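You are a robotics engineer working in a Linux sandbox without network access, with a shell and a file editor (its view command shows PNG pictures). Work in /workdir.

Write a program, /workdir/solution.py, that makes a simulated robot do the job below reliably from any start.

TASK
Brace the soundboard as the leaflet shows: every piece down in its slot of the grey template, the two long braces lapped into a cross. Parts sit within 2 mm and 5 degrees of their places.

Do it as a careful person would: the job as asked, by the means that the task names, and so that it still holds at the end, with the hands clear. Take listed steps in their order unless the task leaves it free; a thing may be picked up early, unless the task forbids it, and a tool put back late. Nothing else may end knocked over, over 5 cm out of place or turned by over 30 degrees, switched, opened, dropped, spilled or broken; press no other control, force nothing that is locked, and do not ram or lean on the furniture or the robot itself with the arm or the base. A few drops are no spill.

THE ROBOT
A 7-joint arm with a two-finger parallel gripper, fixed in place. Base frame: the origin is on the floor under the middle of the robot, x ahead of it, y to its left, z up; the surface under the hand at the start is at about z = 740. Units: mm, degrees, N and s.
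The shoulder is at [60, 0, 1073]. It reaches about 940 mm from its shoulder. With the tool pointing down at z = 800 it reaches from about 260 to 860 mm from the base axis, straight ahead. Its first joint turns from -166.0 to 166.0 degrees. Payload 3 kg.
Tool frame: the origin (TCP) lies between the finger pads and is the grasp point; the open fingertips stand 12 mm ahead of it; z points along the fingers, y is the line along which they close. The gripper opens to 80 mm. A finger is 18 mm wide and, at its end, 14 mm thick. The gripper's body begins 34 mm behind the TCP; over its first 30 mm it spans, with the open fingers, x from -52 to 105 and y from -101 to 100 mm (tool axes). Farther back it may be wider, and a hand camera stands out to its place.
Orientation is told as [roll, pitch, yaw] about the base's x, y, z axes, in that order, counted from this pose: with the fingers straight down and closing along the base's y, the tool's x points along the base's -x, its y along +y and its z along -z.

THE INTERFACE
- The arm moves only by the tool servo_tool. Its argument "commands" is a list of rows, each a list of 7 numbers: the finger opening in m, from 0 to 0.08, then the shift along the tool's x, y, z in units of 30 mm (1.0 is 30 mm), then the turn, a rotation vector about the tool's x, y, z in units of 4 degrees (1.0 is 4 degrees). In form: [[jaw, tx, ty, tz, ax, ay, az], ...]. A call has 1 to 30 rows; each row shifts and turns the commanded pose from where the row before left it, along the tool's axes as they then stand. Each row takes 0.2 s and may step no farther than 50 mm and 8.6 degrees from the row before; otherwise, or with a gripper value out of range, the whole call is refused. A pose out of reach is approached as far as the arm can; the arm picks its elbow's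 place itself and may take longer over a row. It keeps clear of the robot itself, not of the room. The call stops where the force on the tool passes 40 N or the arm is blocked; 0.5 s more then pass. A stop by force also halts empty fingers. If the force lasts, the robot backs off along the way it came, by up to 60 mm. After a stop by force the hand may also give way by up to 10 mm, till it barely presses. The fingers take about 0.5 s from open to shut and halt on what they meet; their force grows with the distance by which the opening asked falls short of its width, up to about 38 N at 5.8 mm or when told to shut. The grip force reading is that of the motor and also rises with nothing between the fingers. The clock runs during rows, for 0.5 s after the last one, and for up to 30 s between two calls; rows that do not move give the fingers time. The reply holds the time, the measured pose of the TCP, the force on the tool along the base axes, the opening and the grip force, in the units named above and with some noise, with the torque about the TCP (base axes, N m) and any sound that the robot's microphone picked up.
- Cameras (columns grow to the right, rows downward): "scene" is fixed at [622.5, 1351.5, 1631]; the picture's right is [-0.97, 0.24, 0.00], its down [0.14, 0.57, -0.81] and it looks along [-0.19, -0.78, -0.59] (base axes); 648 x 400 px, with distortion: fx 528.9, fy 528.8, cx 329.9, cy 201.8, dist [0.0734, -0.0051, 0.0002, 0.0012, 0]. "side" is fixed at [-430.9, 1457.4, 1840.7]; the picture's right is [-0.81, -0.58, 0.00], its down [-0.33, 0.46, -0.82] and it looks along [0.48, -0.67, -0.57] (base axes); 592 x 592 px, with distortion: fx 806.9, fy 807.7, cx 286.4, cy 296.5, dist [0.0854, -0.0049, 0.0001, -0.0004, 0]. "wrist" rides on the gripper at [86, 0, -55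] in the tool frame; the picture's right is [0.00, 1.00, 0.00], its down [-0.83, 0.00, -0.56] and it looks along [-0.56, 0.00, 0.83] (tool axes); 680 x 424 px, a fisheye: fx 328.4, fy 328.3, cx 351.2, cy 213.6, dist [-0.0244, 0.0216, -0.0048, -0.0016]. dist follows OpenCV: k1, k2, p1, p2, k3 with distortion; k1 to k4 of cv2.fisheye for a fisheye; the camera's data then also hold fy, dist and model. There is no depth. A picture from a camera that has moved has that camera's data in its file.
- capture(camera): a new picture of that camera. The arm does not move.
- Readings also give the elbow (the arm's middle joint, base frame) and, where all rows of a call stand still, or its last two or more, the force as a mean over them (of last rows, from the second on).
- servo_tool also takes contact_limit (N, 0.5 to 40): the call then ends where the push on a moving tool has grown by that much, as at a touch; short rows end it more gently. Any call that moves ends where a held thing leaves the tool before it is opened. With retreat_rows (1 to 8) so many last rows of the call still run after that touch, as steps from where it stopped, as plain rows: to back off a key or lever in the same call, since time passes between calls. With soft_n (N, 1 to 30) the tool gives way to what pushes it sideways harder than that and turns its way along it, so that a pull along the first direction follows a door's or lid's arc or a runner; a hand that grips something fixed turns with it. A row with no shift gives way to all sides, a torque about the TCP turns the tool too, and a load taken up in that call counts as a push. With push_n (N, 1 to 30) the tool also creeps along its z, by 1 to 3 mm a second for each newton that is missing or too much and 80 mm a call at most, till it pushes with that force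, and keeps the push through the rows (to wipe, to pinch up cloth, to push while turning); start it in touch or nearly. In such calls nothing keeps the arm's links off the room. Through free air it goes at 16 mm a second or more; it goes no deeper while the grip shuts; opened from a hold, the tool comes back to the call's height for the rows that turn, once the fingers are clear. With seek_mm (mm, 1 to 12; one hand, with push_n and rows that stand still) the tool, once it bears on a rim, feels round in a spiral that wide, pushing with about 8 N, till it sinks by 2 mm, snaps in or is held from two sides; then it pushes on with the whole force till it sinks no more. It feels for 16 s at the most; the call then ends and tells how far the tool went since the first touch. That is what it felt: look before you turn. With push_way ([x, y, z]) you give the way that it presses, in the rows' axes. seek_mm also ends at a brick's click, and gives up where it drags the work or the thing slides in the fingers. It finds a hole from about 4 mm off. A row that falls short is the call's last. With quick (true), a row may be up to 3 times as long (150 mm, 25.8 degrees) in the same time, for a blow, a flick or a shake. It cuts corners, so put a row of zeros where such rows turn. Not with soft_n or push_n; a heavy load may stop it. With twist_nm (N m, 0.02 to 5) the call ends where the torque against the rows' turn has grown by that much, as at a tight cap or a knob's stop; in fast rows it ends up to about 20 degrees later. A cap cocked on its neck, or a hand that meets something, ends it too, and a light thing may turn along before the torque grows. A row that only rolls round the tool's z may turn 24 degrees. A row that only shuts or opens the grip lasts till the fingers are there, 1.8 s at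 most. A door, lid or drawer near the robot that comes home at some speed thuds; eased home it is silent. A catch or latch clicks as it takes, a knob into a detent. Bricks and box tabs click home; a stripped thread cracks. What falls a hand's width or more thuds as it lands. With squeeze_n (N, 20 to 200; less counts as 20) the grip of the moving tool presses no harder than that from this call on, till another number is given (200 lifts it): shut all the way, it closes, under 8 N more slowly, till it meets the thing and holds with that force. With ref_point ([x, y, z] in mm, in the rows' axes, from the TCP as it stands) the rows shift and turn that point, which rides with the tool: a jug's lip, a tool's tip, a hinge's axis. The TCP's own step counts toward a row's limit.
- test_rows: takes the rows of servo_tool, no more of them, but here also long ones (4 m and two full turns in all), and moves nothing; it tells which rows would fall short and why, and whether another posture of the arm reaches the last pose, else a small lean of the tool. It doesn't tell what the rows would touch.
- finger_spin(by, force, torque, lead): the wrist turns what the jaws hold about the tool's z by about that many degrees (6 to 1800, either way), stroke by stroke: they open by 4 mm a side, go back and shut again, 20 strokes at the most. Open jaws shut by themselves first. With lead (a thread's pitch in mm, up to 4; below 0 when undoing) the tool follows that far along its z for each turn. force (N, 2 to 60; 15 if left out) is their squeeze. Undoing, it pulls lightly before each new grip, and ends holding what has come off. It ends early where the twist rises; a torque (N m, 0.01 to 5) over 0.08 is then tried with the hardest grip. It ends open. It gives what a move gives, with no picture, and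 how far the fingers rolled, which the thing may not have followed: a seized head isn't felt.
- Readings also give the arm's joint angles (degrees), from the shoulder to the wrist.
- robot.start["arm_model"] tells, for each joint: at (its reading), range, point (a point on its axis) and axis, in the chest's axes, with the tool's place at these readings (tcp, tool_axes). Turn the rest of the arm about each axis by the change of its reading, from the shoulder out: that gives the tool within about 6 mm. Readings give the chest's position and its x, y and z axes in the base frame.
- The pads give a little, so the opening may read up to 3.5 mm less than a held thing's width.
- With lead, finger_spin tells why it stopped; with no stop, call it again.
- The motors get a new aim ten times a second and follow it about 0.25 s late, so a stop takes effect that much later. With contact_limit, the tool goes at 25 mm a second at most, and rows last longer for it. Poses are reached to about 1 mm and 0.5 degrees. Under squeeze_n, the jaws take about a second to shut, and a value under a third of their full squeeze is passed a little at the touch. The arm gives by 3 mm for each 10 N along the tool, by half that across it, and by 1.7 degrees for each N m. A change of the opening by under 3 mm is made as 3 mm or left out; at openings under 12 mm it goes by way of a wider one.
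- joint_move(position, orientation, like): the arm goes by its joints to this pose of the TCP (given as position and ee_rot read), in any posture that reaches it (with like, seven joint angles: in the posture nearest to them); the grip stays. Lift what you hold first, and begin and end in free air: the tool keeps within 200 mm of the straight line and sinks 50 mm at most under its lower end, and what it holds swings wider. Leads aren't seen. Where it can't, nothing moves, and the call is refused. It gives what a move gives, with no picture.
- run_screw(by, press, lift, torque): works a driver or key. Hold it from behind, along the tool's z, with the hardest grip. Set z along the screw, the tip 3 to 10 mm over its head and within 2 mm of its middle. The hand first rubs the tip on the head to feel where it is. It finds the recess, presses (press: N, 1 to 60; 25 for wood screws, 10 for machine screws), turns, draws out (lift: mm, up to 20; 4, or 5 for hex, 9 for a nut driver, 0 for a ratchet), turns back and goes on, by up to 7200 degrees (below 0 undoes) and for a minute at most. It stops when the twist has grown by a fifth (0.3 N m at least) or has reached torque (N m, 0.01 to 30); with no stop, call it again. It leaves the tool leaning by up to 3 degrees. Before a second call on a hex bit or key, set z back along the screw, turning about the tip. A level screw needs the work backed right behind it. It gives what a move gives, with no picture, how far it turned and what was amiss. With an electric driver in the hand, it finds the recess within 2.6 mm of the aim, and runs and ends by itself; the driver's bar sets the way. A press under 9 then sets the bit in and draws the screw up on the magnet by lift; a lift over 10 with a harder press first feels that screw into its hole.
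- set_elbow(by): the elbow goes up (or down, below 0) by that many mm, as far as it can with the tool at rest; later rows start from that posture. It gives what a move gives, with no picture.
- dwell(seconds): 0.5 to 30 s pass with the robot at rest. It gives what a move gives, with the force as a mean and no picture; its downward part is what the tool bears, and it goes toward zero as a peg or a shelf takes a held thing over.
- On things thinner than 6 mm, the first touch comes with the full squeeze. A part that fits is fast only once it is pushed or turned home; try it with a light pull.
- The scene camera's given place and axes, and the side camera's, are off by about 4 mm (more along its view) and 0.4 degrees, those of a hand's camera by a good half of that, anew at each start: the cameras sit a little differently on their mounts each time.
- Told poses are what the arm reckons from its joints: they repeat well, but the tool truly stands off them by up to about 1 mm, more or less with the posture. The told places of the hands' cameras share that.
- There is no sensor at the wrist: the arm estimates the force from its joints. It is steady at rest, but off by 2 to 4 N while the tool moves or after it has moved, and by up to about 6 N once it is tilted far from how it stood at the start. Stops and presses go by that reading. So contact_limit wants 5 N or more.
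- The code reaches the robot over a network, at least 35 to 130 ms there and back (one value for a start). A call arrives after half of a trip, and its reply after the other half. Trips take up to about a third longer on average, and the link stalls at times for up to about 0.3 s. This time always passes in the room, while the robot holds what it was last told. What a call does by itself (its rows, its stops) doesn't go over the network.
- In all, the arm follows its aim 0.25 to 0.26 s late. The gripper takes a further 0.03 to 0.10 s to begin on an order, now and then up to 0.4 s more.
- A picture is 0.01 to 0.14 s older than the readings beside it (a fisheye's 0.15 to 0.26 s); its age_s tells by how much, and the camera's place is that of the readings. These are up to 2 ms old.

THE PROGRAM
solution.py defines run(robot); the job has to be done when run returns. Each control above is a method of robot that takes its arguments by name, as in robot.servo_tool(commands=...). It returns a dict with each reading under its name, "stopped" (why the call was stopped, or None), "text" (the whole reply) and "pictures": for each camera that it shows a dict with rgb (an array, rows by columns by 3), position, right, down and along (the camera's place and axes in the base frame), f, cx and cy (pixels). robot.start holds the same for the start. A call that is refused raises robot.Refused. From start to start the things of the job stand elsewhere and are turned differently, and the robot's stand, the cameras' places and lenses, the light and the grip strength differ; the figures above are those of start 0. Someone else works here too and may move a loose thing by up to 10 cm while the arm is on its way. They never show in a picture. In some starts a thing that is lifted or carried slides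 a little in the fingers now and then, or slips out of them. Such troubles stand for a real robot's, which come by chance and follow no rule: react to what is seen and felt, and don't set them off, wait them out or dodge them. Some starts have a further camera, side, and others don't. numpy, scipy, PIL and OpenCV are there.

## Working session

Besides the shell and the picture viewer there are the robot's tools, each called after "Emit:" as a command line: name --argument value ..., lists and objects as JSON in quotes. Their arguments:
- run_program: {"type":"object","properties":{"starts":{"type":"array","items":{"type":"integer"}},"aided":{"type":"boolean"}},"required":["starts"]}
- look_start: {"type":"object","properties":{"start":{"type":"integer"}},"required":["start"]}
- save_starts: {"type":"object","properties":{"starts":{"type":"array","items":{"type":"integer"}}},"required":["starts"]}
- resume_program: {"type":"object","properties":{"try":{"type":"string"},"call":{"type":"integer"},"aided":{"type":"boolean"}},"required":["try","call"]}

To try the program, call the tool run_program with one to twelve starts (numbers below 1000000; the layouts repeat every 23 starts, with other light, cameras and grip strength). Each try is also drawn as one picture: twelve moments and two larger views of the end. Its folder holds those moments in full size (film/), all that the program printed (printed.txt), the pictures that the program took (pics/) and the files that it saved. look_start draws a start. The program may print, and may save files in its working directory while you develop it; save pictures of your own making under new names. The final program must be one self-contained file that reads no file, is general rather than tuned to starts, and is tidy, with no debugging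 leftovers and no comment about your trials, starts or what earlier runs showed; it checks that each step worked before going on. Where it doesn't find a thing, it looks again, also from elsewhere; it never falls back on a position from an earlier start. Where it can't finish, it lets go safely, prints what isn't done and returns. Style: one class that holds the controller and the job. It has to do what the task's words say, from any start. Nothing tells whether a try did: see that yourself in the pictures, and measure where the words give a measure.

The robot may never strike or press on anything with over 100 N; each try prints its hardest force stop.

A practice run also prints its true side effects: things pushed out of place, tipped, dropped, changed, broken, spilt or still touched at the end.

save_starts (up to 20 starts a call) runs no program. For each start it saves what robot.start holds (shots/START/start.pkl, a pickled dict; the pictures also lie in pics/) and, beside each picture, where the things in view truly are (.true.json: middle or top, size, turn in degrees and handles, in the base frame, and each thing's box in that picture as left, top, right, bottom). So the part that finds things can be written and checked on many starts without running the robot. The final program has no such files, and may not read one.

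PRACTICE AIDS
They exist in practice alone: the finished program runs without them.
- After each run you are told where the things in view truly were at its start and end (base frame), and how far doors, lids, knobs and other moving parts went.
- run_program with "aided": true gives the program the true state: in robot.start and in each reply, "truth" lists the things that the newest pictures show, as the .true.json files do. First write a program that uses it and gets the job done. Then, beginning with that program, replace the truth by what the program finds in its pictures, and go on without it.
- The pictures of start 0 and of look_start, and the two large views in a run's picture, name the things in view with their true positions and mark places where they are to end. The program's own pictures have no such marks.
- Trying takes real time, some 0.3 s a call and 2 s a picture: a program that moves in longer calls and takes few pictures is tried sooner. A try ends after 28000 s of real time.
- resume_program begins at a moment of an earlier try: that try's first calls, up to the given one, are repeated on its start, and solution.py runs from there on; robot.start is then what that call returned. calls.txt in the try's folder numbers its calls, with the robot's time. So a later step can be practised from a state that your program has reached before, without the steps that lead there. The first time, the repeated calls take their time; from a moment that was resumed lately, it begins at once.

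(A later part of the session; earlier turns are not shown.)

View /workdir/view/w0.png

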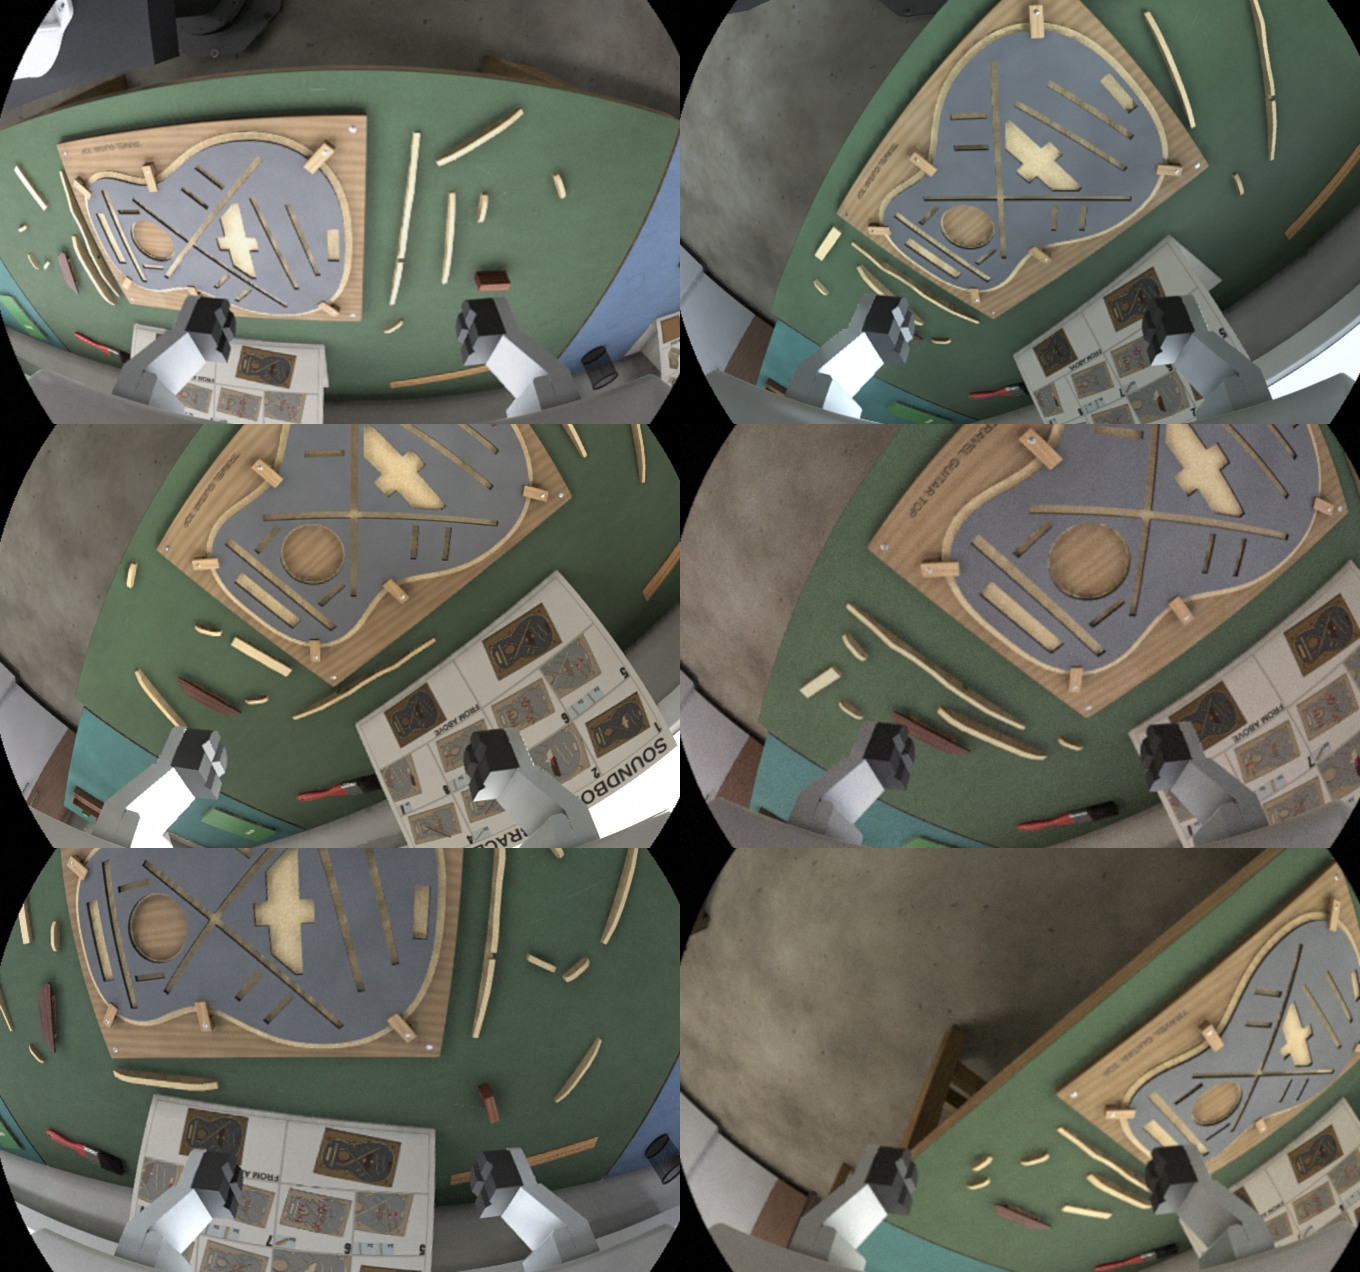

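View /workdir/view/w6.png

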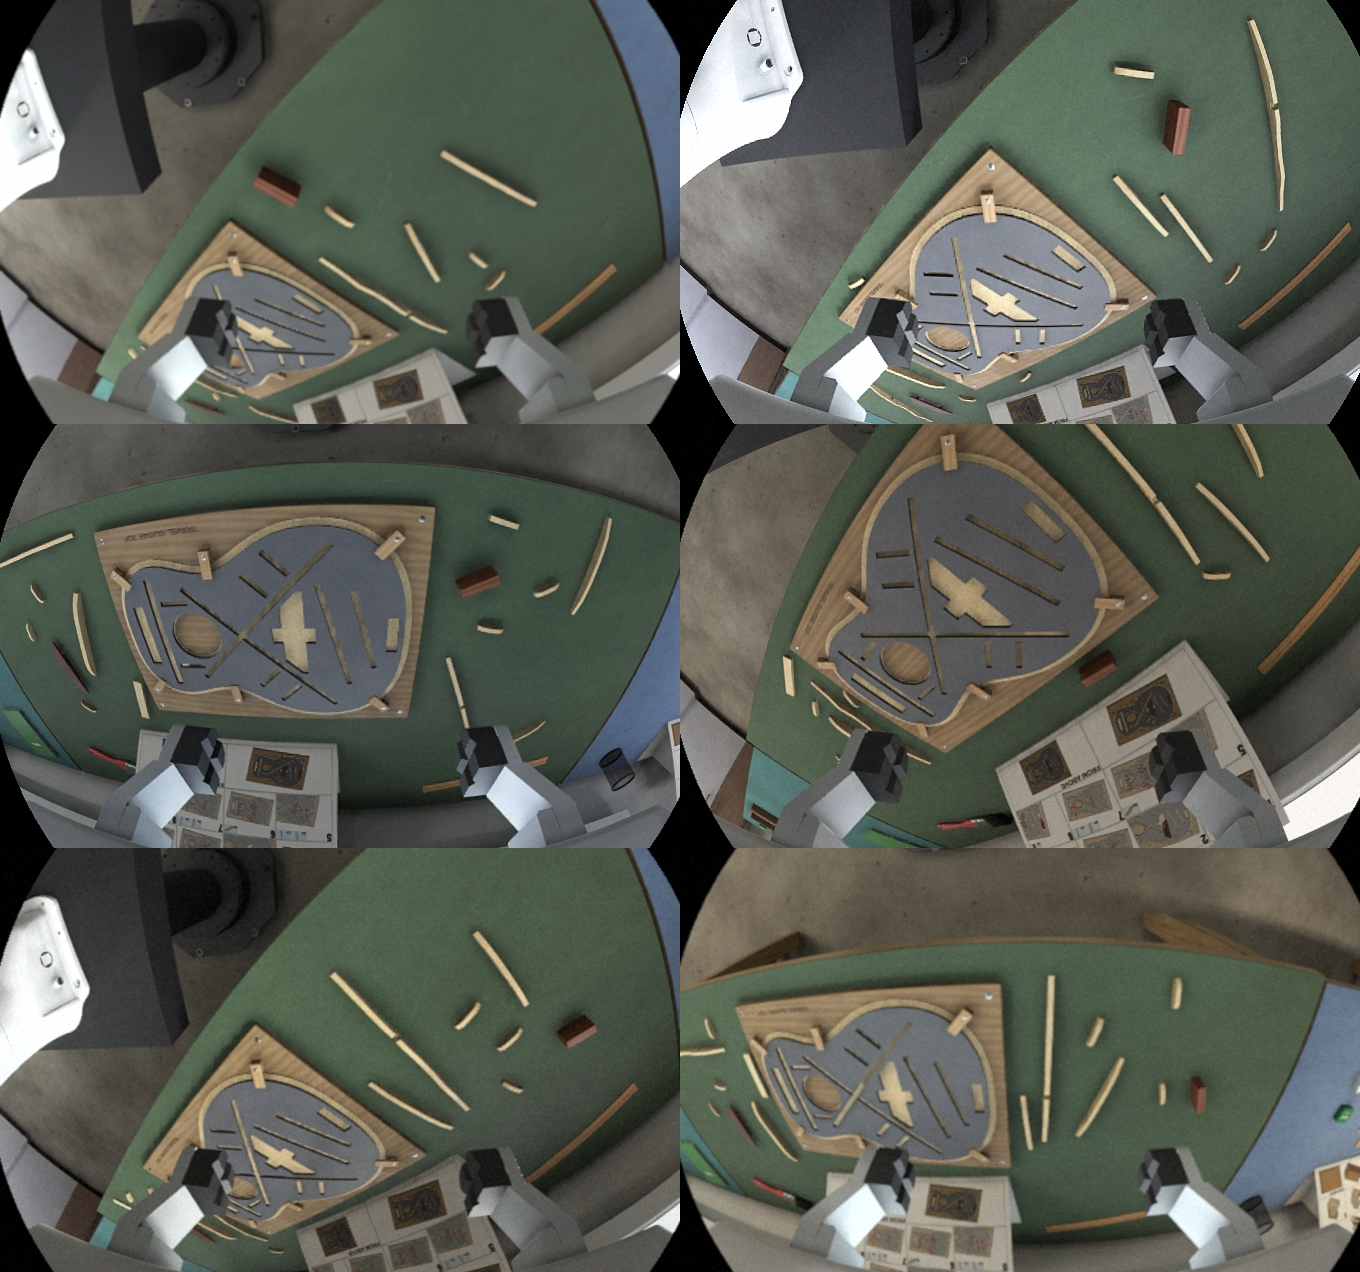

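```bash
cd /workdir; mkdir -p dev; cat > dev/base.py <<'EOF'
import numpy as np, cv2, pickle, json
from scipy.spatial.transform import Rotation as Rot
R0 = np.diag([-1., 1., -1.])
def rmat(rpy): return Rot.from_euler('xyz', rpy, degrees=True).as_matrix() @ R0
def rpy(R): return Rot.from_matrix(R @ R0).as_euler('xyz', degrees=True)
CAMP = np.array([86., 0, -55]); CAMA = np.array([-0.56, 0, 0.83]); CAMA/=np.linalg.norm(CAMA)
def project(pic, P):
    P = np.asarray(P, float) - pic['position']
    x, y, z = P @ pic['right'], P @ pic['down'], P @ pic['along']
    d = pic['dist']
    if pic['model'] == 'fisheye':
        r = np.hypot(x, y) + 1e-12; t = np.arctan2(r, z); t2 = t*t
        s = t*(1+t2*(d[0]+t2*(d[1]+t2*(d[2]+t2*d[3]))))/r
        u, v = x*s, y*s
    else:
        a, b = x/z, y/z; r2 = a*a+b*b; k = 1+r2*(d[0]+r2*(d[1]+r2*d[4]))
        u = a*k+2*d[2]*a*b+d[3]*(r2+2*a*a); v = b*k+d[2]*(r2+2*b*b)+2*d[3]*a*b
    return np.stack([pic['cx']+pic['f']*u, pic['cy']+pic['fy']*v], -1)
def ortho(pic, org, ex, ey, w, h, res, interp=cv2.INTER_CUBIC):
    xs = (np.arange(int(w/res))+.5)*res-w/2; ys = (np.arange(int(h/res))+.5)*res-h/2
    P = np.asarray(org,float)+xs[None,:,None]*np.asarray(ex,float)+ys[:,None,None]*np.asarray(ey,float)
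    uv = project(pic, P).astype(np.float32)
    return cv2.remap(pic['rgb'], uv[...,0], uv[...,1], interp)
EOF
cat dev/base.py > solution.py; cat >> solution.py <<'EOF'
def run(robot):
    out=[]
    def look(cam, at, yaw):
        cam=np.array(cam,float); d=np.array(at,float)-cam; d/=np.linalg.norm(d)
        Rz=Rot.from_euler('z',yaw,degrees=True).as_matrix()
        dl=Rz.T@d
        pitch=-(np.degrees(np.arctan2(dl[0],-dl[2]))-34)
        R=rmat([0,pitch,yaw]); p=cam-R@CAMP
        try:
            r=robot.joint_move(position=list(p),orientation=[0,pitch,yaw])
        except robot.Refused as e:
            print('refused',e); return
        print(r['text'])
        r=robot.capture(camera='wrist'); print(r['text'])
        out.append(r)
    c=np.array([867,-51,873.]); a=np.radians(-8); f=np.array([np.cos(a),np.sin(a),0]); l=np.array([-f[1],f[0],0]); z=np.array([0,0,1.])
    n=-f*0.87+z*0.5; up=f*0.5+z*0.87
    look(c+n*300,c,-8)
    for s in (-140,-47,47,140):
        for u in (55,-50):
            t=c+l*s+up*u-f*15
            look(t+n*175,t,-8)
    b=np.array([535,-45,750.])
    look(b-f*120+z*330,b,-8)
    for s in (-130,0,130):
        for u in (-70,70):
            t=b+l*s+f*u
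            look(t-f*30+z*180,t,-8)
    pickle.dump(out,open('leaf.pkl','wb'))
EOF
```

```text
(no output)
```

Emit:
run_program --starts '[4]' --aided true

```text
start 4: the program ran to its end; ended at 26 s after 32 calls; force stops 0; side effects: none; picture: runs/003_start4/film.png
truly, at the start (base frame, mm): top-notched cross brace middle [509.0, 195.0, 748.0], turned 1.0 degrees; bottom-notched cross brace middle [475.0, -551.0, 748.0], turned 176.0 degrees; thick cross bar middle [711.0, -219.0, 748.0], turned -96.0 degrees; long tone bar middle [431.0, 372.0, 747.0], turned 169.0 degrees; short tone bar middle [703.0, 386.0, 747.0], turned 161.0 degrees; finger brace middle [549.0, 266.0, 746.0], turned 76.0 degrees; finger brace middle [550.0, 321.0, 746.0], turned -45.0 degrees; finger brace middle [409.0, 254.0, 746.0], turned -127.0 degrees; finger brace middle [483.0, -339.0, 746.0], turned -19.0 degrees; finger brace middle [665.0, -502.0, 746.0], turned -146.0 degrees; finger brace middle [374.0, -474.0, 746.0], turned 113.0 degrees; flat neck graft middle [427.0, -407.0, 744.0], turned -5.0 degrees; tail block middle [746.0, 237.0, 755.0], turned -152.0 degrees; dark bridge plate middle [596.0, -413.0, 753.0], turned -117.0 degrees; bracing leaflet middle [867.0, -51.0, 873.0], turned -98.0 degrees
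truly, at the end (base frame, mm): top-notched cross brace middle [509.0, 195.0, 748.0], turned 1.0 degrees; bottom-notched cross brace middle [475.0, -551.0, 748.0], turned 176.0 degrees; thick cross bar middle [711.0, -219.0, 748.0], turned -96.0 degrees; long tone bar middle [431.0, 372.0, 747.0], turned 169.0 degrees; short tone bar middle [703.0, 386.0, 747.0], turned 161.0 degrees; finger brace middle [549.0, 266.0, 746.0], turned 76.0 degrees; finger brace middle [550.0, 321.0, 746.0], turned -45.0 degrees; finger brace middle [409.0, 254.0, 746.0], turned -127.0 degrees; finger brace middle [483.0, -339.0, 746.0], turned -19.0 degrees; finger brace middle [665.0, -502.0, 746.0], turned -146.0 degrees; finger brace middle [374.0, -474.0, 746.0], turned 113.0 degrees; flat neck graft middle [427.0, -407.0, 744.0], turned -5.0 degrees; tail block middle [746.0, 237.0, 755.0], turned -152.0 degrees; dark bridge plate middle [596.0, -413.0, 753.0], turned -117.0 degrees; bracing leaflet middle [867.0, -51.0, 873.0], turned -98.0 degrees; ruler middle [910.0, 380.0, 741.0], turned -78.0 degrees
: [485.6, -37.7, 1006.5]
ee_rot: [0.0, 13.6, -8.1]
force: [0.4, -0.3, -0.9]
ft_torque: [0.2, -0.03, -0.04]
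grip_width: 80.0
gripper_force: 0.0
joint angles: [-6.9, -8.3, 1.6, 135.9, 0.9, 65.9, 2.2]
elbow: [95.9, -2.1, 1398.0]
chest position: [0.0, -0.0, 1072.8]
chest axes: [[1.0, 0.0, 0.0], [0.0, 1.0, 0.0], [0.0, 0.0, 1.0]]
taken
clock: 17.0
position: [472.6, -168.0, 844.2]
ee_rot: [0.1, 24.6, -7.8]
force: [-0.8, 1.2, -0.6]
ft_torque: [-0.18, -0.09, 0.17]
grip_width: 80.0
gripper_force: 0.0
joint angles: [-18.6, 17.7, -1.8, 130.0, -5.5, 56.5, -8.6]
elbow: [225.1, -58.1, 1349.1]
chest position: [-0.1, -0.0, 1072.8]
chest axes: [[1.0, -0.0001, 0.0001], [0.0001, 1.0, 0.0], [-0.0001, 0.0, 1.0]]
taken
clock: 18.9
position: [611.5, -186.7, 844.2]
ee_rot: [0.0, 24.7, -7.8]
force: [-1.4, 1.3, -1.4]
ft_torque: [-0.07, -0.16, 0.05]
grip_width: 80.0
gripper_force: 0.0
joint angles: [-13.8, 36.7, -4.3, 97.7, -1.7, 70.1, -9.1]
elbow: [305.9, -67.1, 1277.1]
chest position: [0.1, -0.0, 1072.8]
chest axes: [[1.0, 0.0, -0.0001], [0.0, 1.0, 0.0], [0.0001, 0.0, 1.0]]
taken
clock: 20.8
position: [490.5, -38.9, 844.4]
ee_rot: [-0.1, 24.5, -7.9]
force: [-0.9, 0.6, -1.6]
ft_torque: [0.12, -0.13, 0.14]
grip_width: 80.0
gripper_force: 0.0
joint angles: [-0.5, 16.2, -4.9, 132.4, 2.7, 56.1, 0.3]
elbow: [227.0, -9.1, 1353.9]
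chest position: [0.0, -0.0, 1072.8]
chest axes: [[1.0, 0.0001, 0.0], [-0.0001, 1.0, 0.0], [0.0, 0.0, 1.0]]
taken
clock: 22.6
position: [630.0, -58.4, 844.2]
ee_rot: [0.0, 24.7, -7.9]
force: [-1.6, 0.5, -1.6]
ft_torque: [-0.13, -0.28, -0.01]
grip_width: 80.0
gripper_force: 0.0
joint angles: [-3.8, 35.3, -2.6, 99.8, 2.3, 69.6, 0.3]
elbow: [309.1, -19.9, 1283.2]
chest position: [0.1, -0.0, 1072.8]
chest axes: [[1.0, 0.0, 0.0], [0.0, 1.0, 0.0], [0.0, 0.0, 1.0]]
taken
clock: 24.4
position: [508.5, 89.9, 844.2]
ee_rot: [-0.1, 24.5, -7.9]
force: [0.4, -0.1, -1.5]
ft_torque: [0.11, -0.11, -0.02]
grip_width: 80.0
gripper_force: 0.2
joint angles: [15.3, 19.0, -6.2, 127.9, 10.6, 57.2, 9.3]
elbow: [237.2, 38.9, 1345.0]
chest position: [-0.1, -0.0, 1072.8]
chest axes: [[1.0, 0.0001, 0.0], [-0.0001, 1.0, 0.0], [0.0, 0.0, 1.0]]
taken
clock: 26.2
position: [647.9, 70.2, 843.7]
ee_rot: [0.0, 24.7, -7.8]
force: [-1.5, 2.3, 0.0]
ft_torque: [-0.38, -0.28, 0.19]
grip_width: 80.0
gripper_force: 0.1
joint angles: [6.6, 38.1, -1.7, 95.1, 6.7, 71.1, 9.4]
elbow: [318.0, 28.0, 1271.1]
chest position: [0.0, -0.0, 1072.8]
chest axes: [[1.0, 0.0, 0.0], [0.0, 1.0, 0.0], [0.0, 0.0, 1.0]]
taken
```

```bash
cd /workdir; ls runs/003_start4 runs/003_start4/pics; head -30 runs/003_start4/calls.txt; cat > dev/leaf.py <<'EOF'
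from base import *
o=pickle.load(open('runs/003_start4/leaf.pkl','rb'))
print(len(o), o[0].keys(), o[0].get('truth'))
ims=[r['pictures']['wrist']['rgb'] for r in o]
cv2.imwrite('view/a.png',np.vstack([np.hstack(ims[i:i+2]) for i in (0,2,4)])[...,::-1])
EOF
PYTHONPATH=dev python3 dev/leaf.py
```

```text
runs/003_start4:
calls.txt
film
film.png
leaf.pkl
pics
printed.txt
solution.py

runs/003_start4/pics:
000_scene.json
000_scene.png
000_side.json
000_side.png
000_wrist.json
000_wrist.png
002_wrist.json
002_wrist.png
004_wrist.json
004_wrist.png
006_wrist.json
006_wrist.png
009_wrist.json
009_wrist.png
011_wrist.json
011_wrist.png
013_wrist.json
013_wrist.png
015_wrist.json
015_wrist.png
018_wrist.json
018_wrist.png
020_wrist.json
020_wrist.png
022_wrist.json
022_wrist.png
025_wrist.json
025_wrist.png
027_wrist.json
027_wrist.png
029_wrist.json
029_wrist.png
032_wrist.json
032_wrist.png
034_wrist.json
034_wrist.png
036_wrist.json
036_wrist.png
1 1.5 s joint_move
2 1.6 s capture
3 3.3 s joint_move
4 3.4 s capture
5 4.6 s joint_move
6 4.8 s capture
7 6.0 s joint_move
8 6.1 s capture
9 7.3 s joint_move
10 7.4 s capture
11 8.9 s joint_move
12 9.0 s capture
13 10.2 s joint_move
14 10.3 s capture
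15 11.7 s joint_move
16 11.8 s capture
17 13.1 s joint_move
18 13.2 s capture
19 15.4 s joint_move
20 15.5 s capture
21 17.0 s joint_move
22 17.1 s capture
23 18.9 s joint_move
24 19.0 s capture
25 20.8 s joint_move
26 20.9 s capture
27 22.6 s joint_move
28 22.8 s capture
29 24.4 s joint_move
30 24.5 s captureTraceback (most recent call last):
  File "/workdir/dev/leaf.py", line 1, in <module>
    from base import *
  File "/workdir/dev/base.py", line 1, in <module>
    import numpy as np, cv2, pickle, json
ModuleNotFoundError: No module named 'cv2'
```

View /workdir/runs/003_start4/film.png

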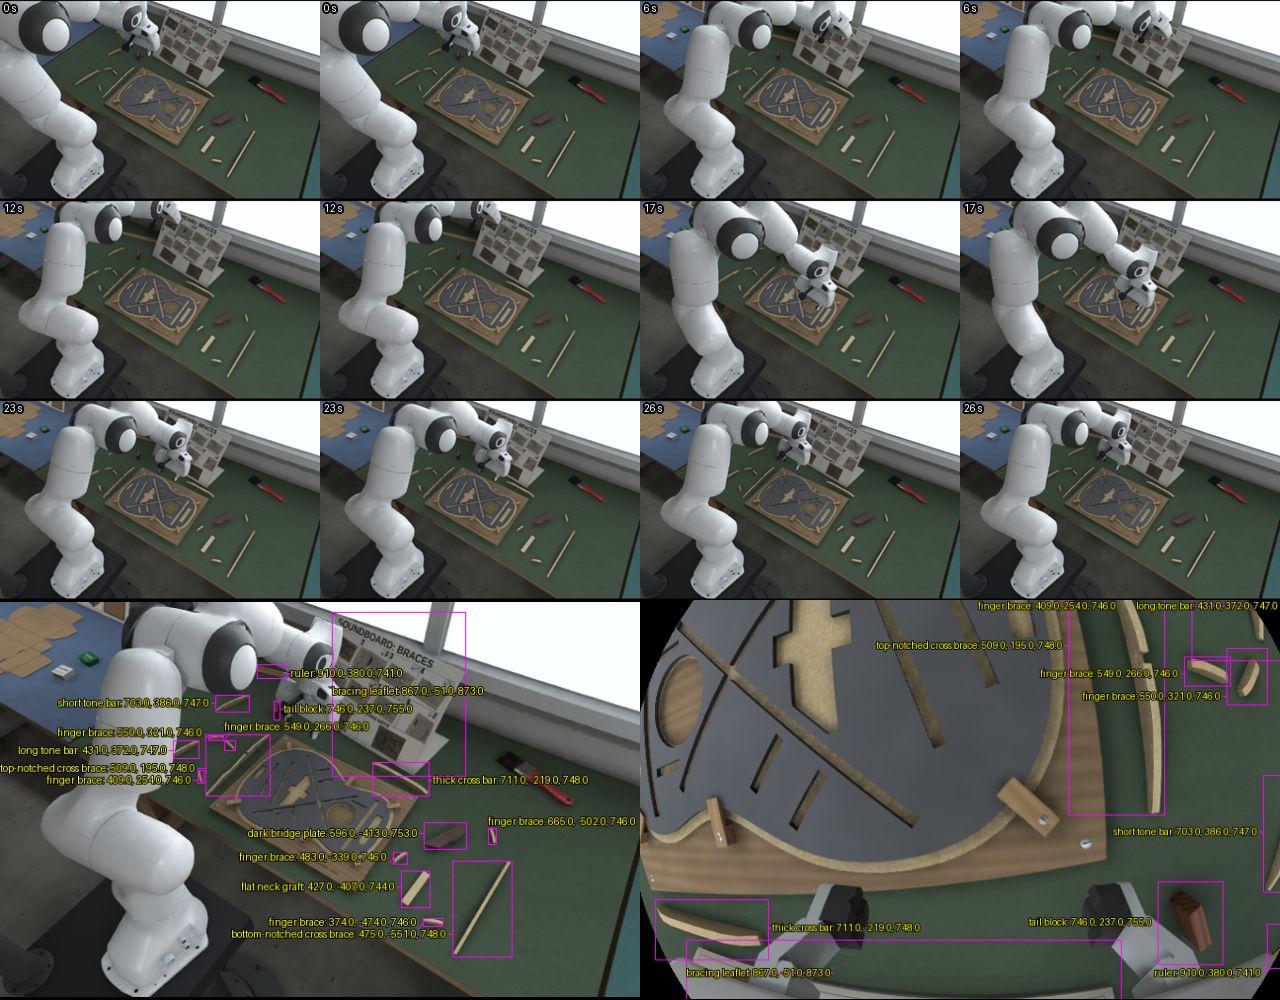

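```bash
cd /workdir; echo $PYTHONPATH; python3 dev/leaf.py
```

```text
16 dict_keys(['stopped', 'text', 'taken', 'truth', 'pictures']) [{'name': 'top-notched cross brace', 'centre': [509.0, 195.0, 748.0], 'size': [280.0, 7.0, 16.0], 'yaw': 1.0, 'tilt': 0, 'foot_top_z': [740.0, 756.0]}, {'name': 'bottom-notched cross brace', 'centre': [475.0, -551.0, 748.0], 'size': [280.0, 7.0, 16.0], 'yaw': 176.0, 'tilt': 0, 'foot_top_z': [740.0, 756.0]}, {'name': 'thick cross bar', 'centre': [711.0, -219.0, 748.0], 'size': [180.0, 11.0, 17.0], 'yaw': -96.0, 'tilt': 0, 'foot_top_z': [740.0, 757.0]}, {'name': 'long tone bar', 'centre': [431.0, 372.0, 747.0], 'size': [160.0, 7.0, 14.0], 'yaw': 169.0, 'tilt': 0, 'foot_top_z': [740.0, 754.0]}, {'name': 'short tone bar', 'centre': [703.0, 386.0, 747.0], 'size': [120.0, 7.0, 14.0], 'yaw': 161.0, 'tilt': 0, 'foot_top_z': [740.0, 754.0]}, {'name': 'finger brace', 'centre': [549.0, 266.0, 746.0], 'size': [42.0, 7.0, 12.0], 'yaw': 76.0, 'tilt': 0, 'foot_top_z': [740.0, 752.0]}, {'name': 'finger brace', 'centre': [550.0, 321.0, 746.0], 'size': [42.0, 7.0, 12.0], 'yaw': -45.0, 'tilt': 0, 'foot_top_z': [740.0, 752.0]}, {'name': 'finger brace', 'centre': [409.0, 254.0, 746.0], 'size': [42.0, 7.0, 12.0], 'yaw': -127.0, 'tilt': 0, 'foot_top_z': [740.0, 752.0]}, {'name': 'finger brace', 'centre': [483.0, -339.0, 746.0], 'size': [42.0, 7.0, 12.0], 'yaw': -19.0, 'tilt': 0, 'foot_top_z': [740.0, 752.0]}, {'name': 'finger brace', 'centre': [665.0, -502.0, 746.0], 'size': [42.0, 7.0, 12.0], 'yaw': -146.0, 'tilt': 0, 'foot_top_z': [740.0, 752.0]}, {'name': 'finger brace', 'centre': [374.0, -474.0, 746.0], 'size': [42.0, 7.0, 12.0], 'yaw': 113.0, 'tilt': 0, 'foot_top_z': [740.0, 752.0]}, {'name': 'flat neck graft', 'centre': [427.0, -407.0, 744.0], 'size': [100.0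, 18.0, 8.0], 'yaw': -5.0, 'tilt': 0, 'foot_top_z': [740.0, 748.0]}, {'name': 'tail block', 'centre': [746.0, 237.0, 755.0], 'size': [52.0, 14.0, 30.0], 'yaw': -152.0, 'tilt': 0, 'foot_top_z': [740.0, 770.0]}, {'name': 'dark bridge plate', 'centre': [596.0, -413.0, 753.0], 'size': [30.0, 128.0, 4.0], 'yaw': -117.0, 'tilt': 0, 'foot_top_z': [751.0, 755.0]}, {'name': 'bracing leaflet', 'centre': [867.0, -51.0, 873.0], 'size': [420.0, 193.0, 265.0], 'yaw': -98.0, 'tilt': 0, 'foot_top_z': [740.0, 1005.0]}]
```

View /workdir/view/a.png

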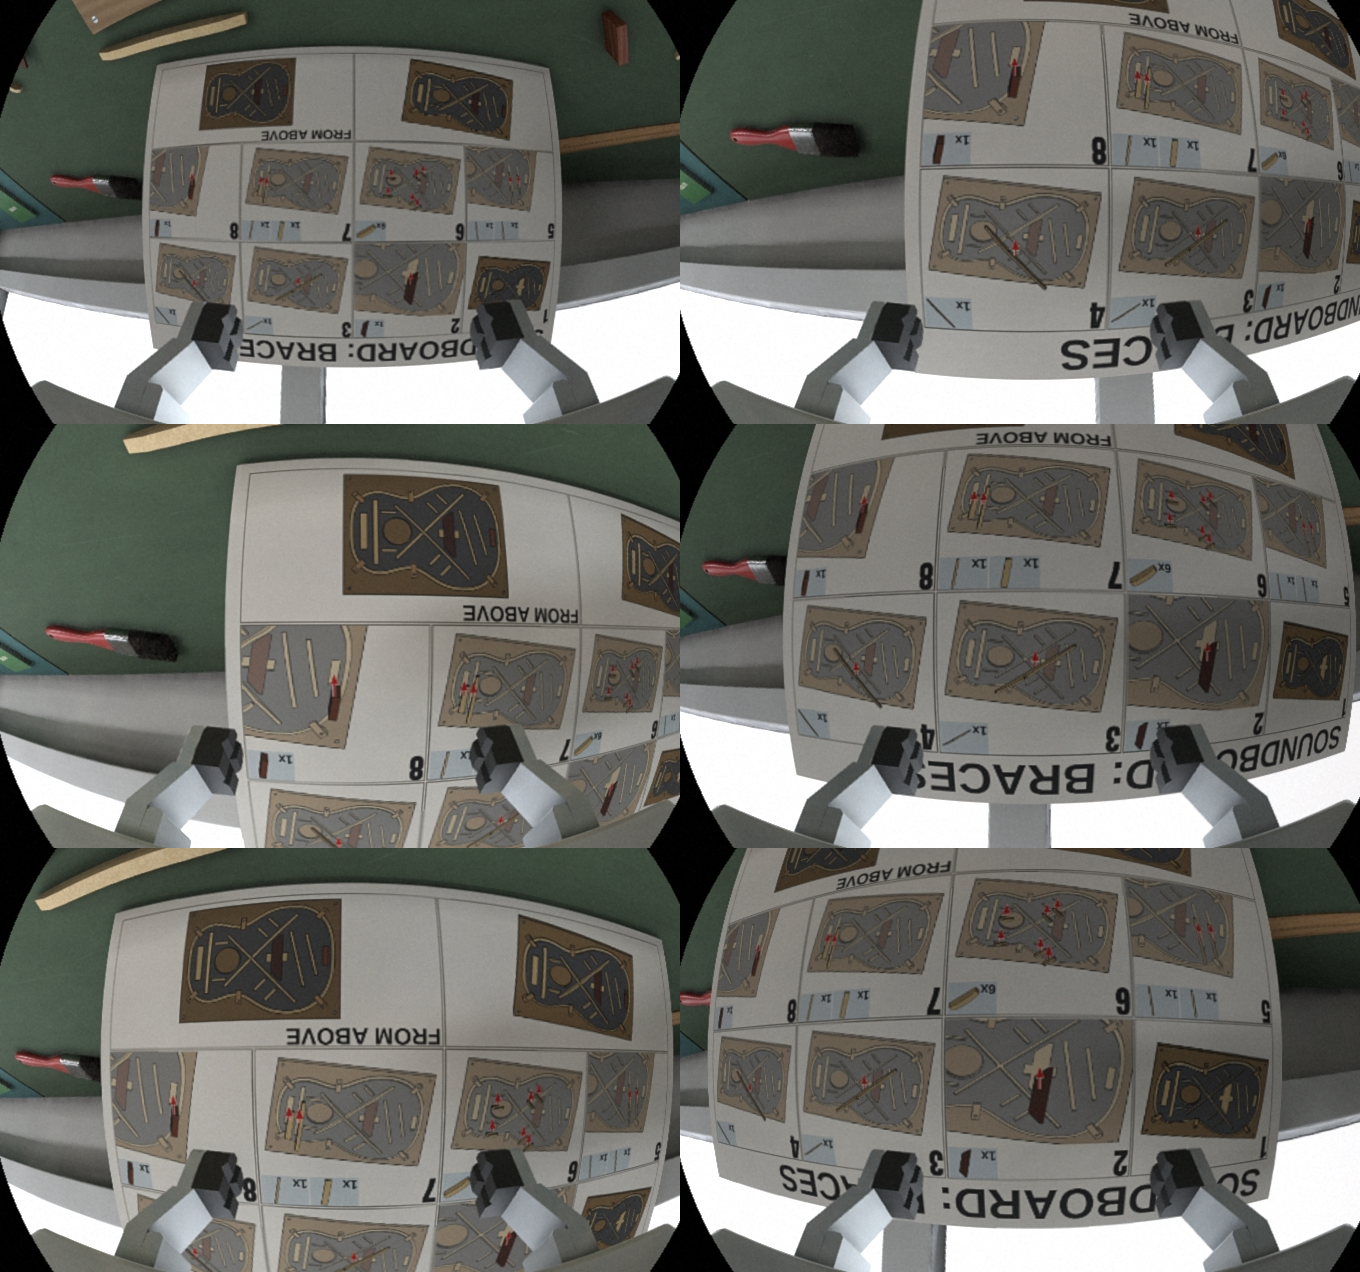

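```bash
cd /workdir; cat > dev/leaf.py <<'EOF'
from base import *
o=pickle.load(open('runs/003_start4/leaf.pkl','rb'))
P=[r['pictures']['wrist'] for r in o]
def crop(i,x0,y0,x1,y1,s=4):
    im=P[i]['rgb'][y0:y1,x0:x1][::-1,::-1].astype(float)
    im=np.clip(im*1.5,0,255).astype(np.uint8)
    return cv2.resize(im,(660,440),interpolation=cv2.INTER_CUBIC)
c=[crop(5,240,160,465,310),crop(3,255,160,465,310),crop(1,230,165,455,315),crop(2,320,40,530,185),crop(5,260,10,470,150),crop(3,250,20,460,160)]
cv2.imwrite('view/a.png',np.vstack([np.hstack(c[i:i+2]) for i in (0,2,4)])[...,::-1])
ims=[p['rgb'] for p in P[10:16]]
cv2.imwrite('view/b.png',np.vstack([np.hstack(ims[i:i+2]) for i in (0,2,4)])[...,::-1])
EOF
python3 dev/leaf.py
```

```text
(no output)
```

View /workdir/view/a.png

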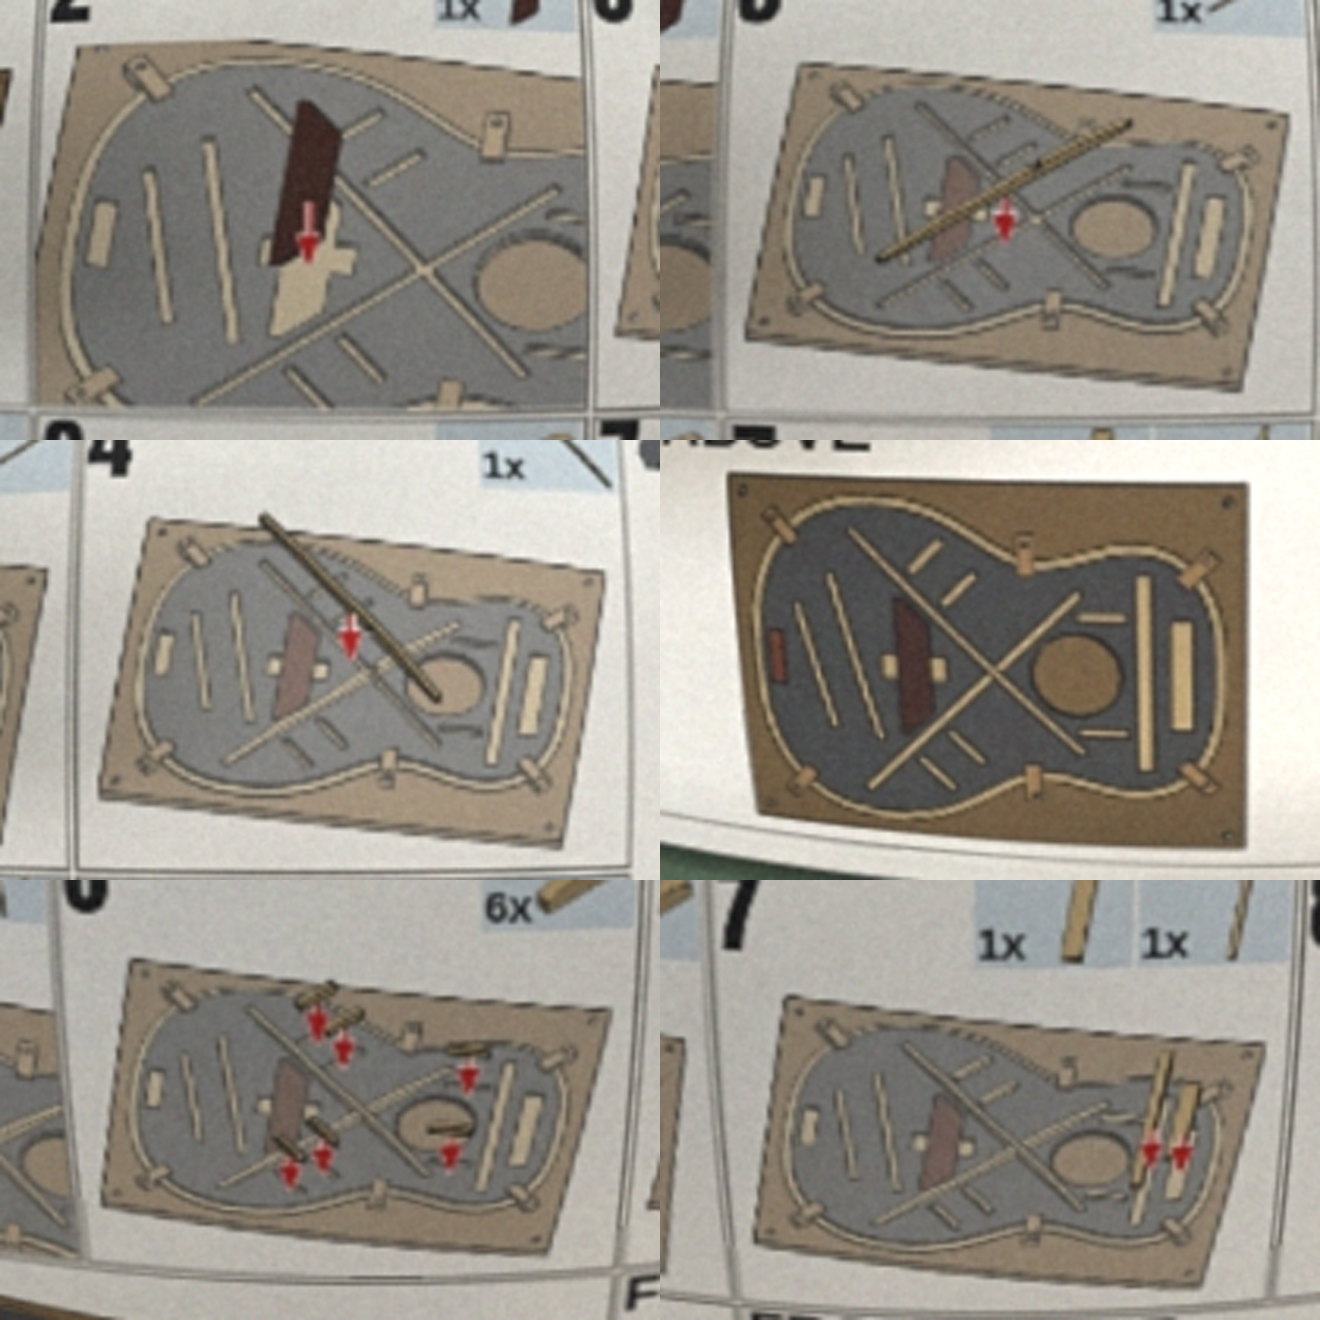

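View /workdir/view/b.png

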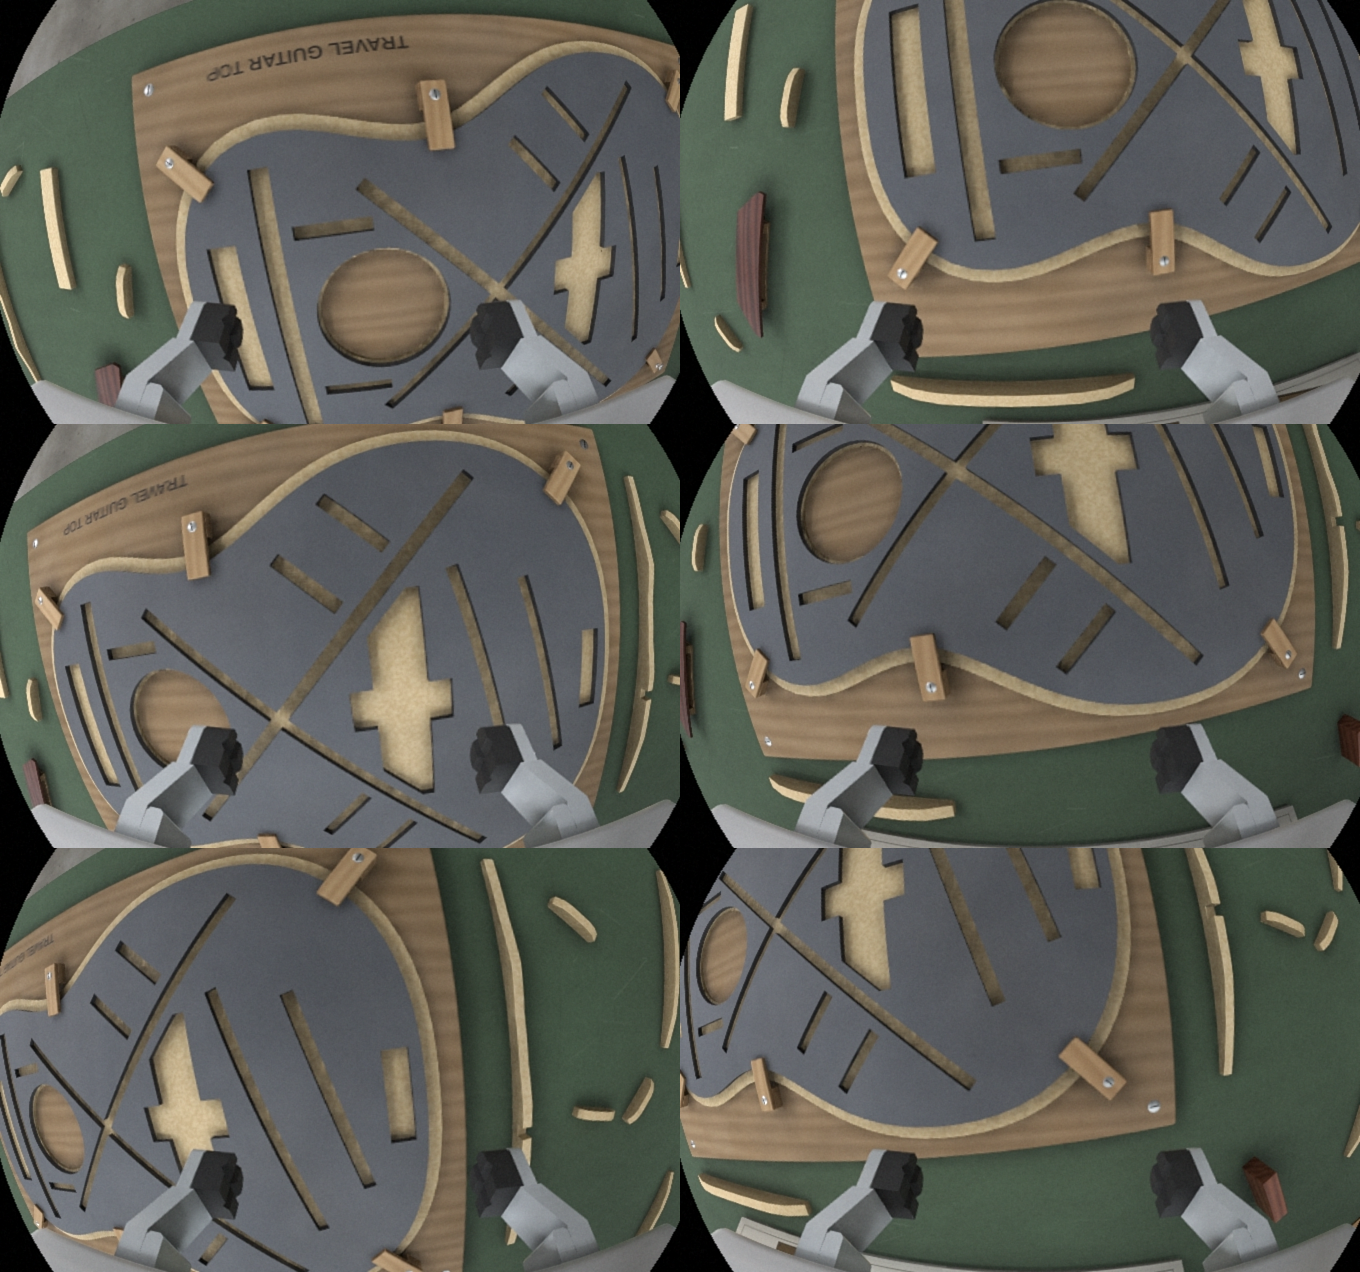

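```bash
cd /workdir; cat > dev/sweep.py <<'EOF'
from base import *
o=pickle.load(open('runs/003_start4/leaf.pkl','rb'))
P=[r['pictures']['wrist'] for r in o][9:]
def mask(p):
    m=np.zeros(p['rgb'].shape[:2],np.uint8); m[3:292,60:620]=255; m[3:370,255:450]=255
    q=dict(p); q['rgb']=m; return q
for z in np.arange(746,764,1.):
    A=[];M=[]
    for p in P:
        im=ortho(p,[535,-45,z],[0,-1,0],[-1,0,0],520,400,1.0).astype(np.float32)
        g=(im[...,2]-im[...,0])/(im.sum(-1)+1)
        A.append(g); M.append(ortho(mask(p),[535,-45,z],[0,-1,0],[-1,0,0],520,400,1.0)>250)
    A=np.array(A);M=np.array(M);mu=(A*M).sum(0)/np.maximum(M.sum(0),1)
    print(z,(((A-mu)**2)*M)[:,100:300,80:440].sum()/M[:,100:300,80:440].sum()*1e4)
im=ortho(P[0],[535,-45,756],[0,-1,0],[-1,0,0],520,400,0.4)
cv2.imwrite('view/a.png',np.clip(im[...,::-1]*1.4,0,255))
EOF
python3 dev/sweep.py
```

```text
746.0 16.515606949862736
747.0 15.5354937468331
748.0 14.452261933680813
749.0 13.283151054414358
750.0 12.022034225282802
751.0 10.682122287355217
752.0 9.285207340335507
753.0 7.822618852001361
754.0 6.3468635994428215
755.0 4.916314847269279
756.0 3.648847769245158
757.0 2.6580773753645213
758.0 2.1362190922333686
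759.0 2.1971140294450033
760.0 2.8411856251683316
761.0 3.9236216522371663
762.0 5.255299825199927
763.0 6.684767723312427[ WARN:0@4.091] global loadsave.cpp:1063 imwrite_ Unsupported depth image for selected encoder is fallbacked to CV_8U.
```

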